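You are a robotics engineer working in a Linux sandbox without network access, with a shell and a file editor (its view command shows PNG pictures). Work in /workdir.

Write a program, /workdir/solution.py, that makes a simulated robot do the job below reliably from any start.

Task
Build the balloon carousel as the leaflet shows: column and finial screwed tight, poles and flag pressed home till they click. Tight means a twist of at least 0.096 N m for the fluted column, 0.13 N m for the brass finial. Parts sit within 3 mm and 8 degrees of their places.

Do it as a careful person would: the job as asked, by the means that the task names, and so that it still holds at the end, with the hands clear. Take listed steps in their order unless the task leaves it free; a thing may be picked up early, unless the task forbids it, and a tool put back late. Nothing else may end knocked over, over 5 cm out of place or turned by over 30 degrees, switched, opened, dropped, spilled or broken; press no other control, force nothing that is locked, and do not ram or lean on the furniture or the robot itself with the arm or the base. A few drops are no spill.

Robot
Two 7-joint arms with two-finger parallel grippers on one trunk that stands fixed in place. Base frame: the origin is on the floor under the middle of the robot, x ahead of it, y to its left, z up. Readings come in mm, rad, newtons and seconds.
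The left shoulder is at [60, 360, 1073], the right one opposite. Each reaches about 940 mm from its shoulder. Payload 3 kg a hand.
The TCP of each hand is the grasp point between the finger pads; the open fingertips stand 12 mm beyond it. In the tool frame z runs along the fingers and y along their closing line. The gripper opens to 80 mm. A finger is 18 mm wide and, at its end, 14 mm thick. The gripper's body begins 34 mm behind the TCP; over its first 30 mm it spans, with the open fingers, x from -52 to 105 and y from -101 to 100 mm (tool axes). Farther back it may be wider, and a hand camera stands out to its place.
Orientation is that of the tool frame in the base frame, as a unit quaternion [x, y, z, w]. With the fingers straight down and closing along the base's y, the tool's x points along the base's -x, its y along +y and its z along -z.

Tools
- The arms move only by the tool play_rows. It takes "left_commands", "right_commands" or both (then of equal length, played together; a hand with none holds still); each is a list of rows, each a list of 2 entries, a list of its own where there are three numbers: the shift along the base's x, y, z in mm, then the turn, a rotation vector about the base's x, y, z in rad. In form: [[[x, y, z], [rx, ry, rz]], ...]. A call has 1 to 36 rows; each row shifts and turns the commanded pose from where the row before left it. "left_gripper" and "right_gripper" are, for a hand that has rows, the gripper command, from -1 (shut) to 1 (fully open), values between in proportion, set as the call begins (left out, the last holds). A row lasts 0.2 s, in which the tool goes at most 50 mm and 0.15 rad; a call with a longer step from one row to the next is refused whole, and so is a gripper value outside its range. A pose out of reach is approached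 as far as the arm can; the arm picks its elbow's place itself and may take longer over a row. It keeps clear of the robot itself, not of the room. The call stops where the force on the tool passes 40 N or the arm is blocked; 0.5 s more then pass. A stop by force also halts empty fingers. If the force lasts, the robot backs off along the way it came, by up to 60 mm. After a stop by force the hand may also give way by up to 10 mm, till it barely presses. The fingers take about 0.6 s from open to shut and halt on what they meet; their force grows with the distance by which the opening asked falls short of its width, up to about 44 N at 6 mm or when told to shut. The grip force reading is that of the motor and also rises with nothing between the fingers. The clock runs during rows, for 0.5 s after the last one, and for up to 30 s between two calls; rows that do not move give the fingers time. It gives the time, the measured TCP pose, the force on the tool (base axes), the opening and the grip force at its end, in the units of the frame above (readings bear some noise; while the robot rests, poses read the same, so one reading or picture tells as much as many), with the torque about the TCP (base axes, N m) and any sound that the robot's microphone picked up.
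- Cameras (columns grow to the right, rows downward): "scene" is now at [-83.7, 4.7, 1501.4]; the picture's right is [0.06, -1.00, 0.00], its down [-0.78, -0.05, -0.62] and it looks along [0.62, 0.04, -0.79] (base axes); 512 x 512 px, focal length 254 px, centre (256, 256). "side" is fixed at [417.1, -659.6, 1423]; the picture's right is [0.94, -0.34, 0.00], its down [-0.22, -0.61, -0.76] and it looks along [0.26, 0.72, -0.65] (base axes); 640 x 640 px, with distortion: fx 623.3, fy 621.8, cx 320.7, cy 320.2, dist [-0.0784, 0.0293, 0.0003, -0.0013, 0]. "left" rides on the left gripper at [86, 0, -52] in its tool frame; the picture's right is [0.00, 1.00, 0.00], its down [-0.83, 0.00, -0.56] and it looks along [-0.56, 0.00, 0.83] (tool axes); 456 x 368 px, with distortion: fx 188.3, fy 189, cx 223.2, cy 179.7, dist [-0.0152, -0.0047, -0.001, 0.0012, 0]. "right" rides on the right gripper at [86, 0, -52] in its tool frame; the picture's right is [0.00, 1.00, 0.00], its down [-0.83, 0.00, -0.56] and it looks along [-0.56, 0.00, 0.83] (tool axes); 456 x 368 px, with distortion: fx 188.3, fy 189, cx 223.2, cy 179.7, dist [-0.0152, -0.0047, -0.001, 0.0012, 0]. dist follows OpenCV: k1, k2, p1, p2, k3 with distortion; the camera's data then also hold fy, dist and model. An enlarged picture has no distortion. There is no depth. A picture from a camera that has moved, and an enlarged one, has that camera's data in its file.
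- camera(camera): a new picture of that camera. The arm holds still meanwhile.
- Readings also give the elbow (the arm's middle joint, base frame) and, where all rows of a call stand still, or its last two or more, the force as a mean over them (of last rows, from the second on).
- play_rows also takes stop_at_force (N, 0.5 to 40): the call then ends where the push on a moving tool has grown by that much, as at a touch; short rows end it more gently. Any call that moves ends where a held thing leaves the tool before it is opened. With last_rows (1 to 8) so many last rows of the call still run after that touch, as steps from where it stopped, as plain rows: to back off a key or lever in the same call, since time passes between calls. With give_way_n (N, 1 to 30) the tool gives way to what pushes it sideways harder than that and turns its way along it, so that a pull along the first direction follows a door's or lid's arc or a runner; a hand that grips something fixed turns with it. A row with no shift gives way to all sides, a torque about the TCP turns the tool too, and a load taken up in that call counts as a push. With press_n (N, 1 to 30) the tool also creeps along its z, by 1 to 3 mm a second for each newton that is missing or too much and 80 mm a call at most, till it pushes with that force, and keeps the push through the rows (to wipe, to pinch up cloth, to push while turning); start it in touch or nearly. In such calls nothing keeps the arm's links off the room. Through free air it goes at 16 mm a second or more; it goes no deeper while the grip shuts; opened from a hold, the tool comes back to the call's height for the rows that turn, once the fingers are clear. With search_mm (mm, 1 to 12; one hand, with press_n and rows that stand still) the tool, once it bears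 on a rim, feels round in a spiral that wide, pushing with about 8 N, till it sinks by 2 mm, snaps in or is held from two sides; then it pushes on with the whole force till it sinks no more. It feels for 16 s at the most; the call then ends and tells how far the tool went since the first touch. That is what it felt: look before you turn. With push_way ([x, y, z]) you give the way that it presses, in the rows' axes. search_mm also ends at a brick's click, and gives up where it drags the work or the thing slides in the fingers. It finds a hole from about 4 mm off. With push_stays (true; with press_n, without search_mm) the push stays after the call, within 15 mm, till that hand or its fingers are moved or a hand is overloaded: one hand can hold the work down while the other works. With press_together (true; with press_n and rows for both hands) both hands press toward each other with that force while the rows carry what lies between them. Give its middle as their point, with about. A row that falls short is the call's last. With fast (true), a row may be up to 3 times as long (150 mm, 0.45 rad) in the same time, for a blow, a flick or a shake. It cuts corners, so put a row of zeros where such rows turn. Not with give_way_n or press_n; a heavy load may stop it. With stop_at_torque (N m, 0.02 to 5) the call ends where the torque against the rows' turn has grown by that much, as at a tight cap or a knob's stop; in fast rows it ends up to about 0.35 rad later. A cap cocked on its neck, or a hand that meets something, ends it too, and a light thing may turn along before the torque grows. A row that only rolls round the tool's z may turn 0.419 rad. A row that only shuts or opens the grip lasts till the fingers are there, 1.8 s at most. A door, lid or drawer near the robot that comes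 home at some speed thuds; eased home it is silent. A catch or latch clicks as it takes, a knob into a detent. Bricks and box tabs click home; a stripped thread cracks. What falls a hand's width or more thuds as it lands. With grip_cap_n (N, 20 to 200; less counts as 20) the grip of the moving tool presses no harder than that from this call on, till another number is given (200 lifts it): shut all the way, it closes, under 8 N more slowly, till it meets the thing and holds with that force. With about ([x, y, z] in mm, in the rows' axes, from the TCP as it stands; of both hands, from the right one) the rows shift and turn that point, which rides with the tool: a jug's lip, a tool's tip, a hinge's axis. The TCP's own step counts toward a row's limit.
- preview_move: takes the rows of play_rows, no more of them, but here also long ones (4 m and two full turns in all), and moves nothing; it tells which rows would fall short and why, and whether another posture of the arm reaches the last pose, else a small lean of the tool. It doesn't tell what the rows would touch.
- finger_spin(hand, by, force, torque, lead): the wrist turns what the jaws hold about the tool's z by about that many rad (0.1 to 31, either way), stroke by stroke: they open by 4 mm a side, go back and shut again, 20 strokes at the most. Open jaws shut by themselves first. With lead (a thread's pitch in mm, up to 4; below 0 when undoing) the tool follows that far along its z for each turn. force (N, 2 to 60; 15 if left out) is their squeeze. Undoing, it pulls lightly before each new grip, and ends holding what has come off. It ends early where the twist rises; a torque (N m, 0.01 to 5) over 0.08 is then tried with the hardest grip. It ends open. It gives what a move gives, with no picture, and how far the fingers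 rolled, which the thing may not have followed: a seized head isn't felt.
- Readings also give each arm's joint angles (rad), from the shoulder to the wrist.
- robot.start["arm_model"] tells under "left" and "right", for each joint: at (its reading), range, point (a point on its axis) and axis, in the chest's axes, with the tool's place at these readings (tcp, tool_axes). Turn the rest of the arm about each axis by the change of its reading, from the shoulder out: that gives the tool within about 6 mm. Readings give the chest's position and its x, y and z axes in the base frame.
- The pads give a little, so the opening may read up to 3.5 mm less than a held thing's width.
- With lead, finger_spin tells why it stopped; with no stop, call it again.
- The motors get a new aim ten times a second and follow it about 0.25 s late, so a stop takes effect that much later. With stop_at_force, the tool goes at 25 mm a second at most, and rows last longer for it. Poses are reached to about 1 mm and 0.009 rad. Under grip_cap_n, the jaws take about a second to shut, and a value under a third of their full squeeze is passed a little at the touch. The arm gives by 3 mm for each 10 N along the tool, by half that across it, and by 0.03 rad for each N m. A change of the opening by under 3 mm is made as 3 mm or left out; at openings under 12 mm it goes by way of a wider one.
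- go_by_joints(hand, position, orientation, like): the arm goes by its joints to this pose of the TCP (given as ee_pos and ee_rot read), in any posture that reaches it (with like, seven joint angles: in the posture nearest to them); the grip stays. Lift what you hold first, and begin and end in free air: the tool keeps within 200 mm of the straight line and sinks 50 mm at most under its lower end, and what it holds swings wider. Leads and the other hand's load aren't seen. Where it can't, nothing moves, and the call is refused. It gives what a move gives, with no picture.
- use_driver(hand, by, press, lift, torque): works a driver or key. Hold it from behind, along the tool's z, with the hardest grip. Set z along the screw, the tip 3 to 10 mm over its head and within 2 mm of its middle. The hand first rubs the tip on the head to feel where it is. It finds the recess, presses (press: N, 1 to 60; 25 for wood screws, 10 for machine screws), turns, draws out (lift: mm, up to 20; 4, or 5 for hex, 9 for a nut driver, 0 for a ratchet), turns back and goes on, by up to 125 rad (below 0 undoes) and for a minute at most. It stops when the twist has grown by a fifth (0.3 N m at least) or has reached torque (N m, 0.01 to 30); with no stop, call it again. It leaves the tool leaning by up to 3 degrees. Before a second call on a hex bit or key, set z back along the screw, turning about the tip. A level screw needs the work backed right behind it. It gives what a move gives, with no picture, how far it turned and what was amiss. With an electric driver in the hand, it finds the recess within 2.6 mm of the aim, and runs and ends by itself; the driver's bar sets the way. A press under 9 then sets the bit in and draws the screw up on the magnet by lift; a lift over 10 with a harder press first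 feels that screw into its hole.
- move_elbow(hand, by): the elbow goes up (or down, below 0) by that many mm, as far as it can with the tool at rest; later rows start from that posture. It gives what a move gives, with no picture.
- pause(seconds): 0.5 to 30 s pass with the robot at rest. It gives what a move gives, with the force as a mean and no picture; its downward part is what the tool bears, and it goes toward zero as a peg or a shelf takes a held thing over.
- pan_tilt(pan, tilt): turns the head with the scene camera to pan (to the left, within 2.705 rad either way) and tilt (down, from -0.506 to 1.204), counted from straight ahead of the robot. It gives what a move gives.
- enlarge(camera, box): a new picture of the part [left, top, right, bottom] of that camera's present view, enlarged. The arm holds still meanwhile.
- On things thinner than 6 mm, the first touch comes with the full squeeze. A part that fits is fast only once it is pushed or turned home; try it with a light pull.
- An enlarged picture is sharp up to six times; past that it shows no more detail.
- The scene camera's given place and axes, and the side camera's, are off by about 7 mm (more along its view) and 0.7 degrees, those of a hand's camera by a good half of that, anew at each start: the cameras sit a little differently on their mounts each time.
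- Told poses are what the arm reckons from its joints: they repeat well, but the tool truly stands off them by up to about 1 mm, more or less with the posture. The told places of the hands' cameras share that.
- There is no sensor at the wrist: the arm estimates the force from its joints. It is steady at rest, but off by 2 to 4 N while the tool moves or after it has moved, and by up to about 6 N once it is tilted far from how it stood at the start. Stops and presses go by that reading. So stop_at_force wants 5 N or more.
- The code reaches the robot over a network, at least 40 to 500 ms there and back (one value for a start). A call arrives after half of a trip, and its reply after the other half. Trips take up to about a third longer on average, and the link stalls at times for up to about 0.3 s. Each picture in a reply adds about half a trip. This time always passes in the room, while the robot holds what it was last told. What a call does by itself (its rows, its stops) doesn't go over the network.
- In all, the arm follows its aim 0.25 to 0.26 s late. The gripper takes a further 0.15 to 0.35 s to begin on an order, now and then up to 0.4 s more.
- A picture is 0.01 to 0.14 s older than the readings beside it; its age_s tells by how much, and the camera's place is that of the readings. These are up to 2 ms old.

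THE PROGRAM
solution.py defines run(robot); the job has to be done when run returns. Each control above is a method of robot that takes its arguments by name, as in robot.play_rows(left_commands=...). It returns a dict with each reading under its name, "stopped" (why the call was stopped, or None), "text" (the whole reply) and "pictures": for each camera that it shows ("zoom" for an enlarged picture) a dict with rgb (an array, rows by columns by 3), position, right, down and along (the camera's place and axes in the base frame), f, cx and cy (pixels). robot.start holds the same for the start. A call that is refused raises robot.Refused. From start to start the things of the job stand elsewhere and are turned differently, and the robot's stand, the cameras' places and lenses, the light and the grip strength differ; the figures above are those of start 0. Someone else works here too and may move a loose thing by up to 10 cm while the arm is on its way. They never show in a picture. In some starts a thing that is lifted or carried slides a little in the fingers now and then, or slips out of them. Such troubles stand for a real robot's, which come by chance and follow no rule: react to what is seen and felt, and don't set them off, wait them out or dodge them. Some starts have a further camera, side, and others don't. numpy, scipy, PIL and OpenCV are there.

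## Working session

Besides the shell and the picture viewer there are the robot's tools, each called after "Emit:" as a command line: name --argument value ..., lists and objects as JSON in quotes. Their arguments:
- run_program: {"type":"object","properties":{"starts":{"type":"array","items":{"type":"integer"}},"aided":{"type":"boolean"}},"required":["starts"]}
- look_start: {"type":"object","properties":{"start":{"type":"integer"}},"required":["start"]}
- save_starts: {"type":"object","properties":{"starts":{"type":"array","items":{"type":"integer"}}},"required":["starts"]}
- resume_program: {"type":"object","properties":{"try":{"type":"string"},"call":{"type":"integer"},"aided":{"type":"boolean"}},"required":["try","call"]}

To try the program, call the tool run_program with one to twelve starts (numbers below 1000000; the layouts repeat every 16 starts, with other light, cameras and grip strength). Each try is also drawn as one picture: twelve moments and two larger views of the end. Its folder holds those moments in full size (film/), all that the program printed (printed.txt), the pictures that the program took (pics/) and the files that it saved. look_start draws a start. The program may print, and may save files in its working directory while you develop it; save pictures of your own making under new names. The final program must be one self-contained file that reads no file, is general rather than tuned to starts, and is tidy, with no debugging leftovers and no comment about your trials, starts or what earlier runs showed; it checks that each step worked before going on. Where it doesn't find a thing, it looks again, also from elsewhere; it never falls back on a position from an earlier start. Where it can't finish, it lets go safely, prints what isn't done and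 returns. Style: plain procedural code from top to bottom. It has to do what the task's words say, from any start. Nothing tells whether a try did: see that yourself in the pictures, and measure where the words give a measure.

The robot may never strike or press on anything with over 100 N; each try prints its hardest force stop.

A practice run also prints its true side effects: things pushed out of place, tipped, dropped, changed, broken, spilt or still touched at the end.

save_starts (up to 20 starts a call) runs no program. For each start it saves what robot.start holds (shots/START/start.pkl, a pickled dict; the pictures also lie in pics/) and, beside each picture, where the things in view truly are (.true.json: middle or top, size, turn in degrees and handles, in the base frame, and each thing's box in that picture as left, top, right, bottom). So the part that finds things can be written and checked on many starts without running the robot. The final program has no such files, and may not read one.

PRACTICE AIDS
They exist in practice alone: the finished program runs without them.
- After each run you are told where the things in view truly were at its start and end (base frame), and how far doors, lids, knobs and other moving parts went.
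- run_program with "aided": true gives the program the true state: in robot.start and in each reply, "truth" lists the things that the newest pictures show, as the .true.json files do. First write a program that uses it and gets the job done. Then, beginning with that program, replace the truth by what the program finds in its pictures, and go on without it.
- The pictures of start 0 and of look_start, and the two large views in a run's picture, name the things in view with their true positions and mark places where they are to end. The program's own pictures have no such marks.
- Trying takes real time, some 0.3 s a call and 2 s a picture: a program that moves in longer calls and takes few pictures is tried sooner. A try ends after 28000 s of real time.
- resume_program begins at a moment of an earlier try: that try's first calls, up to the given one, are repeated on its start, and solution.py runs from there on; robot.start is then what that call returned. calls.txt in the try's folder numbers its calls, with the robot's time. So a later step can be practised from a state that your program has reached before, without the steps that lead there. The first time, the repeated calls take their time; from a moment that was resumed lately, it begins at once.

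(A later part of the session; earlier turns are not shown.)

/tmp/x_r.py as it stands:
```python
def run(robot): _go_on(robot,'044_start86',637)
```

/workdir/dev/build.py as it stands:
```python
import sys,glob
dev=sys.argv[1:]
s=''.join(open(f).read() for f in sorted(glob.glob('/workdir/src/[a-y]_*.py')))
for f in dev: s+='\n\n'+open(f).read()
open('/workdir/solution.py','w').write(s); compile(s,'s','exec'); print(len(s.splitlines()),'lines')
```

```bash
cd /workdir && cat src/a_head.py src/b_parts.py src/e_arms.py
```

```text
"""Build the balloon carousel with two arms.

Lengths are in mm and angles in rad. A pose is a pair (place, axes), the axes
being the columns of a rotation matrix. A part's own frame has its origin at
its foot and its z along its axis.
"""
import re

import cv2
import numpy as np
from scipy import ndimage
from scipy.optimize import least_squares
from scipy.spatial import cKDTree
from scipy.spatial.distance import cdist
from scipy.spatial.transform import Rotation
from scipy.stats import siegelslopes

HANDS = ("left", "right")
UP = np.array([0.0, 0.0, 1.0])
LEVEL = np.eye(3)
FINGERS_DOWN = np.diag([-1.0, 1.0, -1.0])
CAMERA_AT = np.array([86.3, 0.0, -52.0])
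CAMERA_LEAN = 0.5972
CAMERA_AXES = Rotation.from_euler("zy", [np.pi / 2, -CAMERA_LEAN]).as_matrix()

state = {}  # the latest readings, and all that is known about the cameras and the room
arms = {}  # the joints of each arm
things = {}  # the poses of the parts by name, but for one that is in a hand
seats = {}  # the poses of the parts that are on the carousel, in the base's frame
load = {}  # the part that is in a hand: its name, the hand, its pose in the tool frame and how it was taken


class Setback(Exception):
    """A step did not go as it should have."""


# ---------------------------------------------------------------- geometry

def turn(vector):
    """Rotation matrices of rotation vectors."""
    vector = np.asarray(vector, float)
    return Rotation.from_rotvec(vector.reshape(-1, 3)).as_matrix().reshape(vector.shape[:-1] + (3, 3))


def turn_vector(axes):
    """Rotation vectors of rotation matrices."""
    return Rotation.from_matrix(axes.reshape(-1, 3, 3)).as_rotvec().reshape(axes.shape[:-2] + (3,))


def about(axis, angle):
    """Rotation matrices about x, y or z (0, 1, 2)."""
    return turn(np.multiply.outer(angle, LEVEL[axis]))


def unit(vector):
    return vector / np.maximum(np.linalg.norm(vector, axis=-1, keepdims=True), 1e-9)


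def place_points(pose, points):
    """Points given in a pose's frame, in the outer frame; the pose may be many poses."""
    return points @ np.swapaxes(pose[1], -1, -2) + pose[0][..., None, :]


def compose(outer, inner):
    return outer[0] + (outer[1] @ inner[0][..., None])[..., 0], outer[1] @ inner[1]


def invert(pose):
    back = np.swapaxes(pose[1], -1, -2)
    return -(back @ pose[0][..., None])[..., 0], back


def raised(pose, height):
    return pose[0] + height * UP, pose[1]


def heading(axes):
    """The direction of a frame's x, seen from above."""
    return np.arctan2(axes[..., 1, 0], axes[..., 0, 0])


def tilt(axes):
    """The angle between a frame's z and the vertical."""
    return np.arccos(np.clip(axes[..., 2, 2], -1, 1))


def wrap(angle, period=2 * np.pi):
    return (angle + period / 2) % period - period / 2


def ring(radius, height, count, centre=(0, 0)):
    angle = (np.arange(count) + 0.5) * 2 * np.pi / count
    return np.stack([centre[0] + radius * np.cos(angle), centre[1] + radius * np.sin(angle),
                     np.full(count, float(height))], 1)


def on_axis(low, high, count):
    return np.outer(np.linspace(low, high, count), UP)


def grid(*ranges):
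    return np.stack(np.meshgrid(*ranges, indexing="ij"), -1).reshape(-1, len(ranges)).astype(float)


# ---------------------------------------------------------------- the parts

BASE_TOP = 42.0
SOCKETS = np.array([[46.0, 0, 0], [0, 46.0, 0], [-46.0, 0, 0], [0, -46.0, 0]])
PENNANT = np.array([[1.2, 0, 23.0], [20.0, 0, 29.0], [1.2, 0, 35.0]])
BULB = np.concatenate([ring(9, 27, 6), ring(11, 35, 8), ring(7, 42, 6), ring(5, 34, 5)])

# profile: the outline as (radius, height, whether that corner shows as a line)
# circles: lines on flat faces as (x, y, height, radius, the way the face looks)
# marks:   (colour, points that show it, the share of them that should)
# key:     the middle and the radius of the patch that shows the first mark's colour
SHAPES = {
    "base": dict(
        profile=[(0, 0, 0), (55, 0, 0), (55, 3.5, 0), (67.8, 3.5, 0), (67.8, 8, 0), (62, 8, 0), (62, 30, 0),
                 (66.4, 30, 0), (66.5, 42, 1), (4, 42, 0), (4, 52.8, 0), (2.8, 54, 0), (0, 54, 0)],
        circles=[(x, y, 42.4, r, 1) for x, y, _ in SOCKETS for r in (7.5, 3.2)],
        marks=[("mahogany", np.concatenate([ring(26, 42, 12), ring(59, 42, 16)]), 0.6),
               ("brass", np.concatenate([ring(5.4, 42.4, 4, at) for at in SOCKETS]), 0.5)],
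        key=((0, 0, 42), 55)),
    "column": dict(
        profile=[(0, 0, 0), (11.7, 0, 0), (11.8, 3.3, 0), (12.3, 3.3, 1), (12.3, 5.6, 1), (11.8, 5.6, 0),
                 (11.8, 96.4, 0), (12.3, 96.4, 1), (12.3, 98.6, 1), (11.8, 98.6, 0), (11.7, 101.2, 0), (2.7, 101.2, 1),
                 (2.7, 138, 0), (2, 139, 0), (0, 139, 0)],
        circles=[],
        marks=[("brass", on_axis(108, 136, 8), 0.7), ("cream", on_axis(12, 75, 10), 0.7)],
        key=((0, 0, 120), 4)),
    "pole": dict(
        profile=[(0, 0, 0), (1.8, 0, 0), (2.9, 1.7, 0), (2.9, 11, 0), (6.1, 11, 0), (6.3, 28, 0), (5.3, 29.3, 0),
                 (2.9, 29.3, 0), (2.9, 119, 0), (1.3, 122, 0), (0, 122, 0)],
        circles=[],
        marks=[("brass", np.concatenate([ring(4, 16, 4), ring(4, 26, 4)]), 0.7), ("brass", on_axis(36, 75, 8), 0.7),
               ("brass", on_axis(80, 119, 8), 0.7)],
        key=((0, 0, 21), 6)),
    "balloon": dict(
        profile=[(0, 0, 0), (6.1, 0, 0), (7.7, 8, 1), (5.5, 8, 0), (5.6, 12.9, 1), (13.5, 26.8, 0), (15.2, 33.5, 0),
                 (14.6, 40.6, 0), (11.4, 46.5, 0), (3.4, 50, 0), (0, 50, 0)],
        circles=[(0, 0, 50, 3.4, 1), (0, 0, 0, 4.2, -1)],
        marks=[("own", BULB, 0.25), ("cream", BULB, 0.25), ("tinted", ring(4, 4, 6), 0.5)],
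        key=((0, 0, 35), 12)),
    "canopy": dict(
        profile=[(0, 0, 0), (59.8, 0, 0), (59.7, 11.8, 1), (38, 12, 1), (11.7, 25, 1), (11.9, 37, 1), (11, 38, 0),
                 (0, 38, 0)],
        circles=[(x, y, 12.1, r, 1) for x, y, _ in SOCKETS for r in (7, 3.75)] + [(0, 0, 38, 3.55, 1)],
        marks=[("red", ring(56, 12, 24), 0.7), ("cream", ring(30, 16, 23), 0.25),
               ("brass", np.concatenate([ring(5.5, 12, 4, at) for at in SOCKETS]), 0.4)],
        key=((0, 0, 12), 55)),
    "finial": dict(
        profile=[(0, 0, 0), (9.2, 0, 0), (12.1, 3, 0), (12.4, 12.5, 0), (11.4, 15.5, 0), (8.8, 19, 0), (6.2, 21, 0),
                 (2, 21, 0), (2, 27.7, 0), (1.4, 29, 0), (0, 29, 0)],
        circles=[(0, 0, 0, 3.6, -1)],
        marks=[("brass", np.concatenate([ring(9, 5, 6), ring(9, 13, 6), on_axis(8, 26, 4)]), 0.75)],
        key=((0, 0, 10), 10)),
    "flag": dict(
        profile=[(0, 0, 0), (6.4, 0, 1), (6.95, 10, 1), (2.8, 14.4, 0), (1.2, 14.6, 0), (1.1, 36, 0), (0, 36, 0)],
        circles=[(0, 0, 0, 3.3, -1)],
        marks=[("teal", np.array([[3, 0, 25], [3, 0, 33], [6, 0, 29], [10, 0, 29], [15, 0, 29.0]]), 0.4),
               ("cream", np.concatenate([ring(5, 2, 5), ring(5, 9, 5)]), 0.5), ("tinted", on_axis(17, 33, 6), 0.3)],
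        key=((7.5, 0, 29), 4)),
}
# what shows how a round part is turned about its axis: a colour, points that have it, and the way that they face
TELLTALES = dict(
    canopy=("brass", np.concatenate([ring(5.4, 12, 8, at) for at in SOCKETS]), 2),
    flag=("teal", np.array([(x, 0, 29 + z * (20 - x) / 4) for x in range(3, 19, 2) for z in (-1, 0, 1)]), 1))
LYING = dict(column=1.57, pole=1.6, balloon=1.35, finial=1.57, flag=1.68)  # a part's tilt when it has fallen over
COLOURS = ("red", "blue", "yellow", "green")
POLES = tuple(f"pole {number}" for number in (1, 2, 3, 4))
BALLOONS = tuple(f"balloon {colour}" for colour in COLOURS)
SEARCH_ORDER = ("canopy", *BALLOONS, "column", *POLES, "finial", "flag")


def kind_of(name):
    return name.split()[0]


def length_of(kind):
    return SHAPES[kind]["profile"][-1][1]


def radius_of(kind):
    return max(corner[0] for corner in SHAPES[kind]["profile"])


def key_of(kind):
    return np.array(SHAPES[kind]["key"][0], float)


def marks_of(name):
    return [(colour.replace("own", name.split()[-1]), *rest) for colour, *rest in SHAPES[kind_of(name)]["marks"]]


def radius_at(kind, level):
    """A part's radius at levels along its axis; below zero beyond its ends."""
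    radius, height, _ = np.array(SHAPES[kind]["profile"][1:-1], float).T
    return np.interp(level, height + 1e-6 * np.arange(len(height)), radius, left=-9, right=-9)


def lowest(kind, pose):
    """The height of a part's lowest point."""
    radius, height, _ = np.array(SHAPES[kind]["profile"], float).T
    lean = tilt(pose[1])[..., None]
    return pose[0][..., 2] + (height * np.cos(lean) - radius * np.sin(lean)).min(-1)


def make_balls(kind):
    """A part as balls (x, y, z, radius) in its own frame."""
    if kind in ("base", "canopy"):
        levels = {"base": [(64, 4), (61, 20), (61, 38), (52, 38), (42, 38), (30, 38), (16, 38), (0.1, 50)],
                  "canopy": [(56, 4), (56, 8), (47, 8), (37, 9), (27, 13), (17, 18), (8, 27), (8, 34)]}[kind]
        centres = np.concatenate([ring(r, z, max(1, int(2 * np.pi * r / 7))) for r, z in levels])
        return np.column_stack([centres, np.full(len(centres), 4.0)])
    chain = {"column": [(z, 12) for z in range(12, 91, 6)] + [(z, 3) for z in range(103, 137, 3)],
             "pole": [(z, 3) for z in range(3, 120, 4)] + [(z, 6.5) for z in (17, 21, 25)],
             "balloon": [(7, 7), (15, 7), (24, 10.5), (34.5, 15.5)],
             "finial": [(10, 11), (27, 2)],
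             "flag": [(7, 7)] + [(z, 1.5) for z in range(16, 36, 3)]}[kind]
    balls = [(0, 0, z, r) for z, r in chain]
    if kind in ("column", "finial"):
        for height in {"column": (3, 99), "finial": (5, 11)}[kind]:
            balls += [(*centre, 3) for centre in ring(9.2, height, 10)]
    if kind == "flag":
        balls += [(*centre, 2) for centre in ring(4.4, 2, 8)]
        balls += [(x, 0, z, 1.5) for x, z in ((5, 26), (5, 32), (9, 27), (9, 31), (13, 29), (18, 29))]
    return np.array(balls, float)


BALLS = {kind: make_balls(kind) for kind in SHAPES}


def balls_at(kind, pose):
    centres = place_points(pose, BALLS[kind][:, :3])
    return np.concatenate([centres, np.broadcast_to(BALLS[kind][:, 3:], centres.shape[:-1] + (1,))], -1)


# ---------------------------------------------------------------- the arms

ELBOW_IN = np.array([-0.2, 0.2, 1, 0, 0, 0, 0])  # a change of the joints that swings an arm away from the wall


def other(hand):
    return HANDS[1 - HANDS.index(hand)]


def sense_of(hand):
    """1 for the right arm, and -1 for the left, which is its mirror image."""
    return np.sign(arms[hand]["axis"][0, 2])


def toward_shoulder(hand, places):
    return unit((arms[hand]["point"][0] - places) * [1, 1, 0])


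def read_arms(start):
    chest = (np.array(start["chest position"]), np.array(start["chest axes"]).T)
    for hand in HANDS:
        model = {key: np.array(value, float) for key, value in start["arm_model"][hand].items()}
        arms[hand] = dict(at=model["at"], range=model["range"], point=place_points(chest, model["point"]),
                          axis=unit(model["axis"] @ chest[1].T),
                          tool=compose(chest, (model["tcp"], turn(turn_vector(model["tool_axes"].T)))))


def arm_chain(hand, joints):
    """For many sets of joint angles: the tool's poses, and a point on each joint's axis and that axis."""
    arm = arms[hand]
    link, points, axes = (np.zeros((len(joints), 3)), np.tile(LEVEL, (len(joints), 1, 1))), [], []
    for point, axis, angle in zip(arm["point"], arm["axis"], (joints - arm["at"]).T):
        points.append(link[0] + link[1] @ point)
        axes.append(link[1] @ axis)
        turned = link[1] @ turn(np.outer(angle, axis))
        link = (points[-1] - turned @ point, turned)
    return compose(link, arm["tool"]), np.stack(points, 1), np.stack(axes, 1)


def solve_joints(hand, poses, joints):
    """Joint angles that reach the poses, sought from the given ones with the elbow's swivel kept; and which do."""
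    low, high = arms[hand]["range"].T + [[0.08], [-0.08]]
    low[3], low[6], high[6] = 0.6, low[6] + 0.14, high[6] - 0.14
    joints, active = joints.copy(), np.arange(len(joints))
    for _ in range(25):
        tool, points, axes = arm_chain(hand, joints[active])
        miss = np.concatenate([(poses[0][active] - tool[0]) / 300,
                               turn_vector(poses[1][active] @ tool[1].transpose(0, 2, 1))], 1)
        slopes = np.concatenate([np.cross(axes, tool[0][:, None] - points) / 300, axes], 2)
        slopes[:, 2] = 0
        damped = slopes.transpose(0, 2, 1) @ slopes + 1e-3 * np.eye(6)
        step = (slopes @ np.linalg.solve(damped, miss[..., None]))[..., 0]
        joints[active] += step / np.maximum(1, np.abs(step[:, :6]).max(1, keepdims=True) / 0.4)
        joints[:, :6] = np.clip(joints[:, :6], low[:6], high[:6])
        active = active[np.abs(miss).max(1) > 1e-3]
        if not len(active):
            break
    middle = (low[6] + high[6]) / 2
    joints[:, 6] = wrap(joints[:, 6] - middle) + middle
    reached = (joints[:, 6] > low[6]) & (joints[:, 6] < high[6])
    reached[active] = False
    return joints, reached


def arm_balls(hand, joints):
    """An arm from its shoulder to its flange as balls, for many postures."""
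    tool, points, axes = arm_chain(hand, joints)
    shoulder, upper, elbow, wrist = (points[:, joint] for joint in (0, 2, 3, 5))
    hinge, side, fingers = axes[:, 3], axes[:, 5] * sense_of(hand), tool[1][:, :, 2]
    back = axes[:, 4] * np.sign((axes[:, 4] * (elbow - wrist)).sum(1, keepdims=True))
    balls = [(shoulder + 0.7 * (upper - shoulder), 65), (elbow + 52 * hinge, 65), (elbow - 52 * hinge, 65),
             (wrist + 330 * back, 62), (wrist + 260 * back, 60), (wrist + 180 * back + 45 * side, 50),
             (wrist + 95 * back + 75 * side, 48), (wrist + 80 * side, 56), (wrist - 5 * side, 54),
             (tool[0] - 245 * fingers, 50), (tool[0] - 200 * fingers, 50), (tool[0] - 140 * fingers, 52)]
    return np.stack([np.column_stack([centre, np.full(len(centre), radius)]) for centre, radius in balls], 1)


def obstacles(hand, near, reach, skip):
    """The parts, the leaflets, the boards' rims and the other arm as balls, as far as they are near some places."""
    balls = [known_balls(skip), state["sheet"], state["rims"]]
    if other(hand) not in skip:
        gripper = np.array([[0, -65, -65], [0, 0, -65], [0, 65, -65], [85, 0, -65], [0, 0, -15]])
        balls.append(np.column_stack([place_points(tool_pose(other(hand)), gripper), np.full(len(gripper), 68)]))
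        balls.append(arm_balls(other(hand), joints_of(other(hand))[None])[0] + [0, 0, 0, 15])
    balls = np.concatenate(balls)
    return balls[cKDTree(near.reshape(-1, 3)).query(balls[:, :3])[0] < reach + balls[:, 3]]


def ball_gap(balls, others):
    """For each set of balls, the least gap to other balls and to the wall."""
    gap = state["wall"] - (balls[..., 1] + balls[..., 3]).max(1)
    for ball in balls.transpose(1, 0, 2) if len(others) else ():
        gap = np.minimum(gap, (cdist(ball[:, :3], others[:, :3]) - others[:, 3]).min(1) - ball[:, 3])
    return gap


def box_gap(tool, opening, balls):
    """For many poses of the tool, the least gap between the hand and some balls."""
    local, gap = ((balls[:, :3] - tool[0][:, None]) @ tool[1]).astype(np.float32), np.full(len(tool[0]), np.inf)
    for low, high in hand_boxes(opening).astype(np.float32) if len(balls) else ():
        outside = local - np.clip(local, low, high)
        gap = np.minimum(gap, (np.sqrt(np.einsum("nmi,nmi->nm", outside, outside)) - balls[:, 3]).min(1))
    return gap


def hand_gap(hand, tool, opening, skip=()):
    """For many poses of the tool, the least gap between the hand and anything else."""
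    corners = place_points(tool, np.concatenate([grid(*zip(low, high)) for low, high in hand_boxes(opening)]))
    over = corners[..., 2] - state["table"] - on_map(state["heights"], corners)
    gap = np.minimum(2 * over.min(1), state["wall"] - corners[..., 1].max(1))
    return np.minimum(gap, box_gap(tool, opening, obstacles(hand, tool[0], 185, skip)))


def arm_gap(hand, joints, skip=()):
    """For many postures, the least gap between the arm and anything else, less a margin."""
    balls = arm_balls(hand, joints)
    over = (balls[..., 2] - balls[..., 3]).min(1) - state["table"] - 30
    return np.minimum(ball_gap(balls, obstacles(hand, balls[..., :3], 110, skip)), over) - 6


def load_gap(hand, tool):
    """For many poses of the tool, the least gap between the part that it holds and anything else."""
    balls = balls_at(kind_of(load["name"]), compose(tool, load["pose"]))
    over = balls[..., 2] - balls[..., 3] - state["table"] - on_map(state["heights"], balls[..., :3])
    return np.minimum(ball_gap(balls, obstacles(hand, balls[..., :3], 50, [])), over.min(1))


def rank_postures(hand, tool, opening, skip=(), least=2.0):
    """For many poses of the tool, the best posture of the arm and its cost, which is infinite where there is none."""
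    gap = hand_gap(hand, tool, opening, skip)
    shoulder = arms[hand]["point"][0]
    free = np.flatnonzero((gap > least) & (np.linalg.norm(tool[0] - shoulder, axis=1) < 1000))
    best, costs = np.zeros((len(gap), 7)), np.full(len(gap), np.inf)
    for swivel in (0.0, -0.5, 0.5, -1.0) if len(free) else ():
        seeds = np.tile([0, 0.5, swivel, 1.7, 0, 1.0, 0], (len(free), 1))
        bearing = np.arctan2(*(tool[0][free] - shoulder)[:, 1::-1].T)
        seeds[:, 0] = bearing * sense_of(hand) - 0.7 * swivel
        joints, reached = solve_joints(hand, (tool[0][free], tool[1][free]), seeds)
        room = np.minimum(arm_gap(hand, joints, skip), 40)
        slack = np.abs(joints[..., None] - arms[hand]["range"]).min((1, 2))
        cost = (0.3 * abs(swivel) + 5 / np.maximum(room, 0.1) + 5 / np.minimum(gap[free], 25)
                + 3 * np.maximum(0.5 - slack, 0) + 3 * np.maximum(0.9 - joints[:, 3], 0)
                + 5 * np.maximum(0.4 - joints[:, 5], 0) + 0.3 * np.maximum(np.abs(joints[:, 4]) - 1, 0)
                + np.abs(joints - joints_of(hand)) @ [0, 0, 0.2, 0, 0, 0, 0.04])
        better = reached & (room > 0) & (cost < costs[free])
        best[free[better]], costs[free[better]] = joints[better], cost[better]
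    return best, costs


def rank_descents(hand, tool, hover, opening, skip):
    """For many poses of the tool, the posture from which to come straight down on each, and its cost."""
    joints, costs = rank_postures(hand, tool, opening, skip)
    good = np.flatnonzero(np.isfinite(costs))
    if len(good):
        low, hover = (tool[0][good], tool[1][good]), np.broadcast_to(hover, costs.shape)[good, None]
        above, clear = solve_joints(hand, raised(low, hover), joints[good])
        clear &= (arm_gap(hand, above, skip) > 0) & (np.abs(above - joints[good]).max(1) < 0.8)
        for share in np.arange(1, 7) / 6:
            clear &= hand_gap(hand, raised(low, share * hover), opening, skip) > 2
        joints[good], costs[good[~clear]] = above, np.inf
    return joints, costs


def whim(costs):
    """Chance costs that grow with each setback, so that a choice that failed is not made again and again."""
    return state["doubt"] * state["dice"].random(len(costs))


def cheapest(costs, count):
    return [choice for choice in np.argsort(costs)[:count] if np.isfinite(costs[choice])]


def between(start, end):
    """Postures on the straight way between two, at short steps."""
    return np.linspace(start, end, 2 + int(np.abs((end - start) * [1, 1, 1, 1, 0.5, 0.5, 0.3]).max() / 0.012))


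def route(hand, goal):
    """Postures that lead up, across and down again to a goal without touching anything; None if there are none."""
    def gaps(joints):
        tool = arm_chain(hand, joints)[0]
        gap = hand_gap(hand, tool, opening_of(hand))
        return np.minimum(gap, load_gap(hand, tool)) if holds(hand) else gap

    def clear(path, margin):
        return all(arm_gap(hand, part).min() > min(margin / 2 + 2, arm_room) and gaps(part).min() > margin
                   for part in (path[::5], path))

    arm_room = arm_gap(hand, np.array([joints_of(hand), goal])).min() - 1
    lifts = np.array([0, 20, 45, 75, 110, 150, 200, 260])
    ladders = []
    for end in (joints_of(hand), goal):
        ends = np.tile(end, (len(lifts), 1))
        place, axes = arm_chain(hand, ends)[0]
        inward = toward_shoulder(hand, place) * np.maximum(lifts - 110, 0)[:, None] * 0.5
        rungs = solve_joints(hand, (place + np.outer(lifts, UP) + inward, axes), ends)[0]
        rungs[:, 6] = end[6] + wrap(rungs[:, 6] - end[6])
        gap = gaps(rungs)
        usable = np.logical_and.accumulate((gap > min(gap[0] - 3, 5)) & (arm_gap(hand, rungs) > min(arm_room, 3)))
        ladders.append(list(zip(lifts[usable], rungs[usable])))
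    ways = sorted(((up + down + 500 * bend, start, end, bend) for up, start in ladders[0] for down, end in ladders[1]
                   for bend in (0, 0.3, 0.6, 1.0)), key=lambda way: way[0])
    for margin in (18, 8, 3):
        for _, start, end, bend in ways:
            way = [start, (start + end) / 2 + bend * ELBOW_IN, end] if bend else [start, end]
            path = np.concatenate([between(*leg) for leg in zip(way, way[1:])])[::2]
            place = arm_chain(hand, path)[0][0]
            high = np.linalg.norm((place[0] - place[-1])[:2]) < 70 or place[:, 2].min() > state["table"] + 185
            if (high or holds(hand) or margin < 8) and clear(path, margin):
                return [joints_of(hand), *way, goal]
    return None


# ---------------------------------------------------------------- moving

STILL = [[0.0, 0.0, 0.0], [0.0, 0.0, 0.0]]


def listen(reply):
    """Note whether the last thing heard was a part clicking home or coming loose again."""
    for sound in re.findall("snap|click|pop", " ".join(re.findall("heard:.*", reply.get("text", "")))):
        state["clicked"] = sound != "pop"
    return reply


def note(reply):
    state["reading"] = listen(reply)
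    return reply


def tool_pose(hand):
    reading = state["reading"]
    return np.array(reading[f"{hand}_ee_pos"]), Rotation.from_quat(reading[f"{hand}_ee_rot"]).as_matrix()


def joints_of(hand):
    return np.array(state["reading"][f"{hand}_joint angles"])


def opening_of(hand):
    return state["reading"][f"{hand}_opening"]


def holds(hand):
    return load.get("hand") == hand


def play(robot, hand, rows, **options):
    return note(robot.play_rows(**{f"{hand}_commands": np.asarray(rows, float).tolist()}, **options))


def grip(robot, hand, opening, **options):
    """Drive the jaws to an opening, and tell the one that they come to."""
    play(robot, hand, [STILL], **{f"{hand}_gripper": float(np.clip(opening / 40 - 1, -1, 1))}, **options)
    return opening_of(hand)


def shift(robot, hand, way, swing=(0, 0, 0), step=20, **options):
    """Shift and turn the tool along a straight line."""
    count = int(np.clip(np.ceil(max(np.linalg.norm(way) / step, np.linalg.norm(swing) / 0.12)), 1, 36))
    return play(robot, hand, [[np.divide(way, count), np.divide(swing, count)]] * count, **options)


def move(robot, hand, pose, **options):
    place, axes = tool_pose(hand)
    return shift(robot, hand, pose[0] - place, turn_vector(pose[1] @ axes.T), **options)


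def go_by_joints(robot, hand, joints):
    place, axes = arm_chain(hand, joints[None])[0]
    return note(robot.go_by_joints(hand=hand, position=place[0].tolist(),
                                   orientation=Rotation.from_matrix(axes[0]).as_quat().tolist(),
                                   like=np.clip(joints, *arms[hand]["range"].T).tolist()))


def rows_through(places, axes):
    """The rows that lead from each of many poses to the next."""
    return np.stack([np.diff(places, axis=0), turn_vector(axes[1:] @ axes[:-1].transpose(0, 2, 1))], 1)


def sweep(robot, hand, start, end):
    """Follow the straight way between two postures gently, by rows."""
    place, axes = arm_chain(hand, between(start, end))[0]
    steps = (np.linalg.norm(rows_through(place, axes), axis=2) / [30, 0.1]).max(1)
    gone = np.r_[0, np.cumsum(steps)]
    picks = np.minimum(np.searchsorted(gone, np.linspace(0, gone[-1], 2 + int(gone[-1]))[1:]), len(gone) - 1)
    now = tool_pose(hand)
    place, axes = np.concatenate([[now[0]], place[picks]]), np.concatenate([[now[1]], axes[picks]])
    return play(robot, hand, rows_through(place, axes))


def travel(robot, hand, goal):
    """Take an arm to a posture, up and down by rows and across by its joints; tells whether there was a way."""
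    way = route(hand, goal) or []
    for leg, (start, end) in enumerate(zip(way, way[1:])):
        size = (np.abs(end - start) * [1, 1, 1, 1, 0.6, 0.6, 0.3]).max()
        gentle = leg in (0, len(way) - 2) or size < 0.06
        stops = np.linspace(start, end, 2 + int(size))
        for first, last in zip(stops, stops[1:]) if size > 0.002 else ():
            try:
                reply = sweep(robot, hand, first, last) if gentle else go_by_joints(robot, hand, last)
            except robot.Refused:
                return False
            if reply["stopped"]:
                raise Setback(reply["stopped"])
    return bool(way)


def reach_one(robot, hand, tool, extra=0.0):
    """Bring a hand to the handiest of many poses; tells whether it can reach one."""
    joints, costs = rank_postures(hand, tool, opening_of(hand), least=8)
    return any(travel(robot, hand, joints[choice]) for choice in cheapest(costs + extra, 8))


def park(robot, hand):
    """Take an arm back from the table, out of the other one's way."""
    places = grid([340, 400, 460, 520, 580], [160, 210, 260, 320, 380], [1160])
    extra = (places[:, 0] - 1.5 * places[:, 1]) / 150
    places[:, 1] *= np.sign(arms[hand]["point"][0, 1])
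    extra += 9 * (places[:, 1] > state["wall"] - 215)
    if tool_pose(hand)[0][2] < 1150:
        reach_one(robot, hand, (places, np.tile(FINGERS_DOWN, (len(places), 1, 1))), extra)


def take_turn(robot, hand):
    """Give a hand the room to itself, and reckon heights as its arm does."""
    park(robot, other(hand))
    state["table"] = state["levels"].get(hand, state["table"])
```

```bash
cd /workdir && cat src/f_look.py; cat dev/x_go.py dev/x_resume.py dev/x_trace.py; ls runs/046_start89; grep -n "" runs/046_start89/calls.txt | sed -n 70,135p | cut -c1-200
```

```text
# ---------------------------------------------------------------- looking

# the hand, its place, and how far to the left (in pixels) its pictures are aimed
VIEWPOINTS = (("right", (580, -300, 1080), 0), ("right", (620, -110, 1080), -20),
              ("left", (600, 170, 1080), 55), ("left", (620, 20, 1080), 25))
ZOOM_HEIGHT = 373 / 456


def enlarge(robot, hand, centre, half):
    """An enlarged view from a hand's camera, of a box given by its middle and half its width."""
    frame = np.array(state["lens"][hand]["rgb"].shape[1::-1])
    half = np.minimum(np.array([half, half * ZOOM_HEIGHT]), frame / 2)
    centre = np.clip(centre, half, frame - half)
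    reply = listen(robot.enlarge(camera=hand, box=[int(edge) for edge in (*(centre - half), *(centre + half))]))
    return make_view(hand, reply["pictures"]["zoom"], opening_of(hand))


def snap(robot, hand, points, margin):
    """An enlarged view that shows some points with a margin round them."""
    lens = state["lens"][hand]
    wide = dict(hand=hand, told=compose(tool_pose(hand), (CAMERA_AT, CAMERA_AXES)), f=lens["f"],
                centre=np.array([lens["cx"], lens["cy"]]))
    pixels, depth = project(wide, points)
    margin = margin * lens["f"] / depth[:, None]
    low, high = (pixels - margin).min(0), (pixels + margin).max(0)
    return enlarge(robot, hand, (low + high) / 2, max(34, *((high - low) / [2.2, 2.2 * ZOOM_HEIGHT])))


def snap_part(robot, hand, name, pose, margin):
    balls = balls_at(kind_of(name), pose)
    return snap(robot, hand, balls[:, :3], balls[:, 3:] + margin)


def aim_camera(robot, hand, point, distance, bearing, lean, name=None):
    """Point a hand's camera at a place or a part, from about the given tool heading and lean of the view."""
    off = grid(np.arange(-5, 6) * 0.25, [-0.4, -0.2, 0, 0.2, 0.4], [0, 35, 80])
    axes = about(2, bearing + off[:, 0]) @ about(1, CAMERA_LEAN - lean - off[:, 1]) @ FINGERS_DOWN
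    eyes = point - (axes @ CAMERA_AXES[:, 2]) * (distance + off[:, 2:])
    costs = np.abs(off) @ [2, 2, 0.015] + 4 * hidden(eyes, point, {name})
    return reach_one(robot, hand, (eyes - axes @ CAMERA_AT, axes), costs)


def survey(robot, attempt):
    """Pictures of the whole table from four places, which differ from one attempt to the next."""
    views = []
    for hand, place, aside in VIEWPOINTS:
        if not holds(hand):
            take_turn(robot, hand)
            grip(robot, hand, 80)
            steps = (np.arange(3) + attempt) % 3
            places = place + np.outer(steps, [20, -35 * np.sign(place[1]), 0])
            if reach_one(robot, hand, (places, np.tile(FINGERS_DOWN, (3, 1, 1))), np.arange(3)):
                middle = state["lens"][hand]["cx"] + aside
                views += [enlarge(robot, hand, (middle + off, row), 70) for row in (110, 205) for off in (-66, 66)]
    return views


def scan(robot, place, bearing):
    """Pictures of the table round a place, from close by."""
    hand = "left" if place[1] > 0 else "right"
    take_turn(robot, hand)
    if not aim_camera(robot, hand, place, 320, bearing, 0.4):
        return []
    middle = np.array([state["lens"][hand]["cx"], state["lens"][hand]["cy"]])
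    return [enlarge(robot, hand, middle + tile, 62) for tile in grid([-58, 58], [-52, 40])]


def circle_base(robot):
    """Pictures of the base from several sides, by both hands."""
    views = []
    for hand, side in (("left", 1), ("right", -1)):
        take_turn(robot, hand)
        for bearing, lean in ((0.9, 0.6), (-0.3, 0.85), (-1.4, 0.5), (-2.6, 0.45), (-3.3, 0.1)):
            if aim_camera(robot, hand, things["base"][0] + 40 * UP, 240, side * bearing, lean, "base"):
                views.append(snap_part(robot, hand, "base", things["base"], 16))
    return views


def find_base(views):
    """Find the base anew; of headings that look alike it is given the one nearest to the last."""
    last = things.get("base")
    pose, sure = settle_pose(views, "base", last) if last else (None, 0.0)
    if sure < 0.45:
        for name in seats:
            del things[name]
        heights = np.arange(640, 860, 15) if not state["table"] else [state["table"] + BASE_TOP]
        pose, sure = search(views, "base", grid(np.arange(500, 950, 8), np.arange(-400, 450, 8), heights))
    if last:
        set_base(last)
    if sure < 0.25:
        raise Setback("the base is not to be seen")
    set_base(fit_carousel(views_of(views, pose[0]), pose[0], np.pi)[0] if last else pose)


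def settle_in(robot, attempt):
    """Learn the room and the hands' cameras, and find the base. Returns pictures of the whole table."""
    views = survey(robot, attempt)
    state["white"] = {hand: balance_white([view for view in views if view["hand"] == hand]) for hand in HANDS}
    things.clear()
    state["table"] = 0.0
    find_base(views)
    state["table"] = things["base"][0][2]
    map_room(views)
    state["heights"] = np.full(state["heights"].shape, 160.0)
    around = circle_base(robot)
    bases = {hand: calibrate(around + views, hand) for hand in HANDS}
    state["levels"] = {hand: base[0][2] for hand, base in bases.items()}
    set_base(((bases["left"][0] + bases["right"][0]) / 2, bases["left"][1]))
    state["table"] = things["base"][0][2]
    map_room(views)
    return views


def shows_in_place(views, name):
    """Whether the pictures bear out that a part is where it is thought to be."""
    mark_sight(views, name)
    pose, sure = fit(views_of(views, things[name][0]), kind_of(name), things[name], [name], [1, 1, 1, 0.01, 0.01, 0.1])
    return sure * min(1.0, float(colour_score(views, name, pose))) > 0.3


def order_poles():
    """The poles are alike, so those that still stand go on first and leave room round one that has fallen."""
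    poles = sorted((things.pop(name) for name in POLES if name in things and name not in seats),
                   key=lambda pose: tilt(pose[1]) > 0.2)
    things.update(zip([name for name in POLES if name not in seats], poles))


def take_stock(robot, attempt):
    """Find the base and the loose parts afresh; those that don't show well are sought from closer by."""
    if state["levels"]:
        views = survey(robot, attempt)
        find_base(views)
    else:
        views = settle_in(robot, attempt)
    if load:
        return
    doubted = state.pop("doubted", None)
    if doubted and not shows_in_place(views, doubted):
        del seats[doubted]
    loose = [name for name in SEARCH_ORDER if name not in seats]
    for name in loose:
        things.pop(name, None)
    places = grid([620, 820], np.linspace(-380, state["wall"] - 120, 4))
    if "lost_at" in state:
        lost_at = state.pop("lost_at")[:2]
        places = [lost_at, lost_at, *places[np.argsort(np.linalg.norm(places - lost_at, axis=1))]]
    places, hinted = list(places), set()
    for count in range(12):
        map_table(views)
        for name in [name for name in loose if name not in things]:
            pose, sure = search(views, name, spots_for(name))
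            if sure > max(0.46 - 0.015 * count, 0.35):
                things[name] = pose
            elif sure > 0.28 and name not in hinted:
                hinted.add(name)
                places.insert(0, pose[0][:2])
        if all(name in things for name in loose) or not places:
            break
        views += scan(robot, np.r_[places.pop(0), state["table"]], (attempt + count) % 3 * 1.3 - 1.3)
    map_table(views)
    order_poles()


def begin(robot):
    """Forget all, and take the room to be tight until it has been seen."""
    for record in (state, things, seats, load):
        record.clear()
    note(robot.start)
    read_arms(robot.start)
    blank = np.zeros((len(MAP_X), len(MAP_Y)))
    balls = arm_balls("left", joints_of("left")[None])[0]
    state.update(offset={hand: np.zeros(6) for hand in HANDS}, lens=robot.start["pictures"], table=0.0, levels={},
                 boards=blank, around_boards=blank, heights=blank, back=np.full(len(MAP_Y), MAP_X[-1]),
                 sheet=np.zeros((0, 4)), rims=np.zeros((0, 4)), wall=(balls[:, 1] + balls[:, 3]).max() + 10,
                 dice=np.random.default_rng(0), doubt=0.0, clicked=False, step=None)
def _go_on(robot,run,call,last=None):
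    robot=_Robot(robot); _R['n']=call
    name=_resume(robot,run,call)
    todo=[s for s in STEPS[STEPS.index(state['step']):]] if name=='setback' else list(STEPS[STEPS.index(name.replace('put','')):])
    if last: todo=todo[:todo.index(last)+1]
    attempt,failures=int(name=='setback'),0
    while todo and failures<PATIENCE:
        try:
            if attempt:
                back_off(robot); take_stock(robot,attempt)
            while todo:
                state['step']=todo[0]; fit_part(robot,todo[0]); todo.pop(0); failures,state['doubt']=0,0.0
        except Exception as trouble:
            print(f'Looking again: {trouble}.'); attempt,failures=attempt+1,failures+1; state['doubt']+=0.7
    finish(robot); print('left',todo)
def _resume(robot,run,call):
    import glob
    n,name,st,ar,th,se,lo=_p.load(open(glob.glob(f'/workdir/runs/{run}/ck_{call:04d}_*.pkl')[0],'rb'))
    for a,b in ((state,st),(arms,ar),(things,th),(seats,se),(load,lo)): a.clear(); a.update(b)
    state.setdefault('rims',np.zeros((0,4))); note(robot.pause(seconds=0.5))
    return name
import time as _t, pickle as _p, functools as _f, traceback as _tb, builtins as _b
np.set_printoptions(suppress=True,linewidth=200,precision=2)
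_T0=_t.time(); _R={}
def _log(*a):
    with open('trace.txt','a') as f: _b.print(*a,file=f)
def print(*a):
    _log('>>>>>>',*a); _R['said']=_R.get('said',0)+1
    if _R['said']<6 or not str(a[0]).startswith('Looking'): _b.print(str(a[0])[:110])
def _short(x):
    if isinstance(x,dict): return '{..}'
    if isinstance(x,tuple) and len(x)==2 and isinstance(x[1],np.ndarray) and x[1].shape==(3,3):
        return f"<{x[0].round(1)} h{np.degrees(heading(x[1])):.0f} t{np.degrees(tilt(x[1])):.1f}>"
    if isinstance(x,(tuple,)): return '('+','.join(_short(y) for y in x)+')'
    if isinstance(x,list): return f'[{len(x)}]'
    if isinstance(x,np.ndarray): return str(x.round(2)) if x.size<8 else f'arr{x.shape}'
    if isinstance(x,(float,np.floating)): return f'{x:.2f}'
    if isinstance(x,(str,int,bool,np.integer,np.bool_)) or x is None: return str(x)
    return ''
_D=[0]
def _wrap(name,after=None,only=None):
    if name not in globals(): return
    f=globals()[name]
    def g(*a,**k):
        if only and _R.get('stack',[''])[-1] not in only: return f(*a,**k)
        _R.setdefault('stack',['']).append(name); _D[0]+=1; out='!'
        try:
            r=f(*a,**k); out=_short(r); return r
        except Exception as ex:
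            if not isinstance(ex,Setback) and not getattr(ex,'told',0):
                _log(_tb.format_exc()); ex.told=1
            raise
        finally:
            _D[0]-=1; _R['stack'].pop()
            try: extra=after(*a) if after else ''
            except Exception as ex: extra='?'
            _log(f"{state['reading']['time']:6.0f} {_R.get('n',0):4d} "+' '*_D[0]+name,' '.join(s for s in map(_short,a) if s),' '.join(f'{x}={_short(y)}' for x,y in k.items()),'->',out,extra)
    globals()[name]=g
def _force(r,h,*a): return f"z {tool_pose(h)[0].round(1)} F {state['reading'][h+'_force']} op {opening_of(h)} clicked {state['clicked']}"
_wrap('take_stock',lambda *a:'\n'+'\n'.join(f'      {n} {_short(p)}' for n,p in things.items())+f"\n      levels {[round(float(v),1) for v in state['levels'].values()]} wall {state['wall']:.0f} offs {[(o*[1,1,1,1e3,1e3,1e3]).round(1) for o in state['offset'].values()]}")
for n in ('fit_part','bring_base_near','clear_the_way','shift_aside','look_closely','come_down_on','run_down','look_at_seat','look_at_tip','carry','lay_down','calibrate','tighten','gauge','base_turn','shows_in_place','put_back','find_base','back_off','finish','put_on','push_out'): _wrap(n)
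_wrap('locate',lambda v,n:_short(things[n]))
_wrap('pick_up',lambda *a:load and f"{load['hand']} w {load['width']} slant {np.degrees(slant_of(load['pose'])):.0f} {_short(load['pose'])}")
_wrap('look_at_load',lambda *a:_short(load['pose'])+_short(load_pose()))
_wrap('fit_load')
_wrap('look_at_base',lambda *a:_short(things['base']))
_wrap('inspect',lambda r,h,n,*a:_short(seats.get(n)))
_wrap('fit',only=('gauge','look_at_tip','look_at_base','shows_in_place'))
_wrap('search',only=('locate','take_stock'))
_wrap('lower',_force); _wrap('press',_force)
class _Robot:
    def __init__(s,r): s.r=r; s.start=r.start; s.Refused=r.Refused
    def __getattr__(s,n):
        def call(**k):
            _R['n']=_R.get('n',0)+1
            rec=dict(n=_R['n'],name=n,args=k,stack=list(_R.get('stack',[])))
            try: out=getattr(s.r,n)(**k)
            except s.Refused as ex:
                _log('            *** REFUSED',_R['n'],n,str(ex)[:200]); _p.dump(dict(rec,refused=str(ex)),open('calls.pkl','ab')); _R['n']-=1; raise
            _p.dump(dict(rec,out={a:b for a,b in out.items() if a!='pictures'}),open('calls.pkl','ab'))
            lines=[l[:90] for l in out['text'].split('\n') if l.startswith(('heard','stopped')) and 'changed by as much as was asked' not in l and 'rose to the torque' not in l]
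            if n=='finger_spin': lines+=[str(out['time'])]+[l for l in out['text'].split('\n') if 'rolled' in l or 'rose' in l]
            if n=='go_by_joints':
                d=np.array(out[k['hand']+'_joint angles'])-k['like']
                if np.abs(d).max()>0.15: lines+=['posture off by '+str(d.round(2))]
            if lines: _log('            ***',_R['n'],n,lines)
            return out
        return call
def _keep(name):
    _p.dump((_R.get('n',0),name,{k:v for k,v in state.items() if k!='views'},dict(arms),dict(things),dict(seats),dict(load)),open(f"ck_{_R.get('n',0):04d}_{name.replace(' ','')}.pkl",'wb'))
_fit_part=fit_part
def fit_part(robot,name):
    _keep(name); return _fit_part(robot,name)
_put_on=put_on
def put_on(robot,name):
    _keep('put'+name); return _put_on(robot,name)
_back_off=back_off
def back_off(robot):
    _keep('setback'); return _back_off(robot)
_run=run
def run(robot):
    _run(_Robot(robot))
    _keep('end')
    print(f'real {_t.time()-_T0:.0f} cpu {_t.process_time():.0f}')
calls.pkl
calls.txt
ck_0066_column.pkl
ck_0080_putcolumn.pkl
ck_0081_setback.pkl
ck_0114_column.pkl
ck_0119_setback.pkl
ck_0152_column.pkl
ck_0157_setback.pkl
ck_0189_column.pkl
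ck_0194_setback.pkl
ck_0227_column.pkl
ck_0232_setback.pkl
ck_0265_column.pkl
ck_0270_setback.pkl
ck_0303_column.pkl
ck_0308_setback.pkl
ck_0341_column.pkl
ck_0346_setback.pkl
ck_0352_end.pkl
film
film.png
pics
printed.txt
solution.py
trace.txt
70:70 118.4 s play_rows
71:71 120.7 s go_by_joints
72:72 123.0 s go_by_joints
73:73 123.2 s enlarge
74:74 124.3 s play_rows
75:75 125.2 s play_rows
76:76 126.0 s play_rows
77:77 126.9 s play_rows
78:78 132.6 s play_rows
79:79 133.8 s play_rows
80:80 135.6 s play_rows
81:81 137.2 s go_by_joints
82:82 138.8 s pause
83:83 139.7 s play_rows
84:84 140.9 s play_rows
85:85 142.6 s play_rows
86:86 144.9 s go_by_joints
87:87 147.1 s go_by_joints
88:88 148.7 s play_rows
89:89 151.1 s go_by_joints
90:90 151.2 s enlarge
91:91 151.4 s enlarge
92:92 151.7 s enlarge
93:93 151.9 s enlarge
94:94 152.8 s play_rows
95:95 155.1 s go_by_joints
96:96 155.2 s enlarge
97:97 155.4 s enlarge
98:98 155.7 s enlarge
99:99 155.9 s enlarge
100:100 158.6 s go_by_joints
101:101 160.4 s go_by_joints
102:102 162.0 s play_rows
103:103 163.8 s go_by_joints
104:104 165.8 s go_by_joints
105:105 165.9 s enlarge
106:106 166.1 s enlarge
107:107 166.3 s enlarge
108:108 166.7 s enlarge
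109:109 167.6 s play_rows
110:110 169.9 s go_by_joints
111:111 170.1 s enlarge
112:112 170.3 s enlarge
113:113 170.5 s enlarge
114:114 170.7 s enlarge
115:115 204.0 s go_by_joints
116:116 205.4 s play_rows
117:117 205.6 s enlarge
118:118 208.5 s go_by_joints
119:119 208.6 s enlarge
120:120 212.9 s pause
121:121 213.7 s play_rows
122:122 215.3 s play_rows
123:123 217.3 s go_by_joints
124:124 219.3 s go_by_joints
125:125 221.2 s go_by_joints
126:126 222.1 s play_rows
127:127 225.3 s go_by_joints
128:128 225.6 s enlarge
129:129 225.8 s enlarge
130:130 226.0 s enlarge
131:131 226.2 s enlarge
132:132 227.2 s play_rows
133:133 228.8 s go_by_joints
134:134 229.0 s enlarge
135:135 229.2 s enlarge
```

```bash
cd /workdir && echo "def run(robot): _go_on(robot,'046_start89',114,'pole 1')" > /tmp/x_r.py; python3 dev/build.py dev/x_trace.py dev/x_resume.py dev/x_go.py /tmp/x_r.py; tail -3 solution.py
```

```text
2374 lines


def run(robot): _go_on(robot,'046_start89',114,'pole 1')
```

Emit:
resume_program --try "046_start89" --call 114

```text
start 89: the program ran to its end; ended at 938 s after 410 calls; force stops 2, the hardest at 40 N; side effects: none; picture: runs/047_start89/film.png
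truly, at the start (base frame, mm): carousel base middle [719.0, 69.0, 747.0], turned 179.0 degrees; little balloon middle [861.0, -136.0, 745.0], turned -170.0 degrees; little balloon middle [801.0, -115.0, 745.0], turned -178.0 degrees; little balloon middle [551.0, -74.0, 745.0], turned -172.0 degrees; little balloon middle [687.0, -95.0, 745.0], turned -90.0 degrees; striped canopy middle [615.0, 258.0, 739.0], turned -14.0 degrees; fluted column middle [799.0, 219.0, 803.0], turned -97.0 degrees; brass pole middle [636.0, -203.0, 788.0], turned -98.0 degrees; brass pole middle [695.0, -211.0, 788.0], turned -98.0 degrees; brass pole middle [755.0, -219.0, 788.0], turned -98.0 degrees; brass pole middle [814.0, -227.0, 788.0], turned -98.0 degrees; brass finial middle [694.0, 372.0, 734.0], turned 42.0 degrees; little flag middle [585.0, 100.0, 725.0], turned -124.0 degrees; carousel parts board middle [721.0, -247.0, 738.0], turned -98.0 degrees; peg board middle [806.0, 274.0, 732.0], turned -97.0 degrees; straw hat brim middle [650.0, -480.0, 729.0], turned -78.0 degrees
truly, at the end (base frame, mm): carousel base middle [688.0, 29.0, 747.0], turned 162.0 degrees; little balloon middle [620.0, -82.0, 745.0], turned 160.0 degrees; little balloon middle [801.0, -115.0, 745.0], turned -178.0 degrees; little balloon middle [551.0, -74.0, 745.0], turned -172.0 degrees; little balloon middle [687.0, -95.0, 745.0], turned -90.0 degrees; striped canopy middle [615.0, 258.0, 739.0], turned -14.0 degrees; fluted column middle [688.0, 29.0, 832.0], turned 168.0 degrees; brass pole middle [636.0, -203.0, 788.0], turned -98.0 degrees; brass pole middle [729.0, 50.0, 812.0], turned -112.0 degrees; brass pole middle [755.0, -219.0, 788.0], turned -98.0 degrees; brass pole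 middle [814.0, -227.0, 788.0], turned -98.0 degrees; brass finial middle [694.0, 372.0, 734.0], turned 42.0 degrees; little flag middle [585.0, 100.0, 725.0], turned -124.0 degrees
Looking again: the column is not where it was.
Looking again: there is no way to take the column.
Looking again: stopped in row 2 (left hand): the held thing left the tool; the commanded pose is now the measu
left
```

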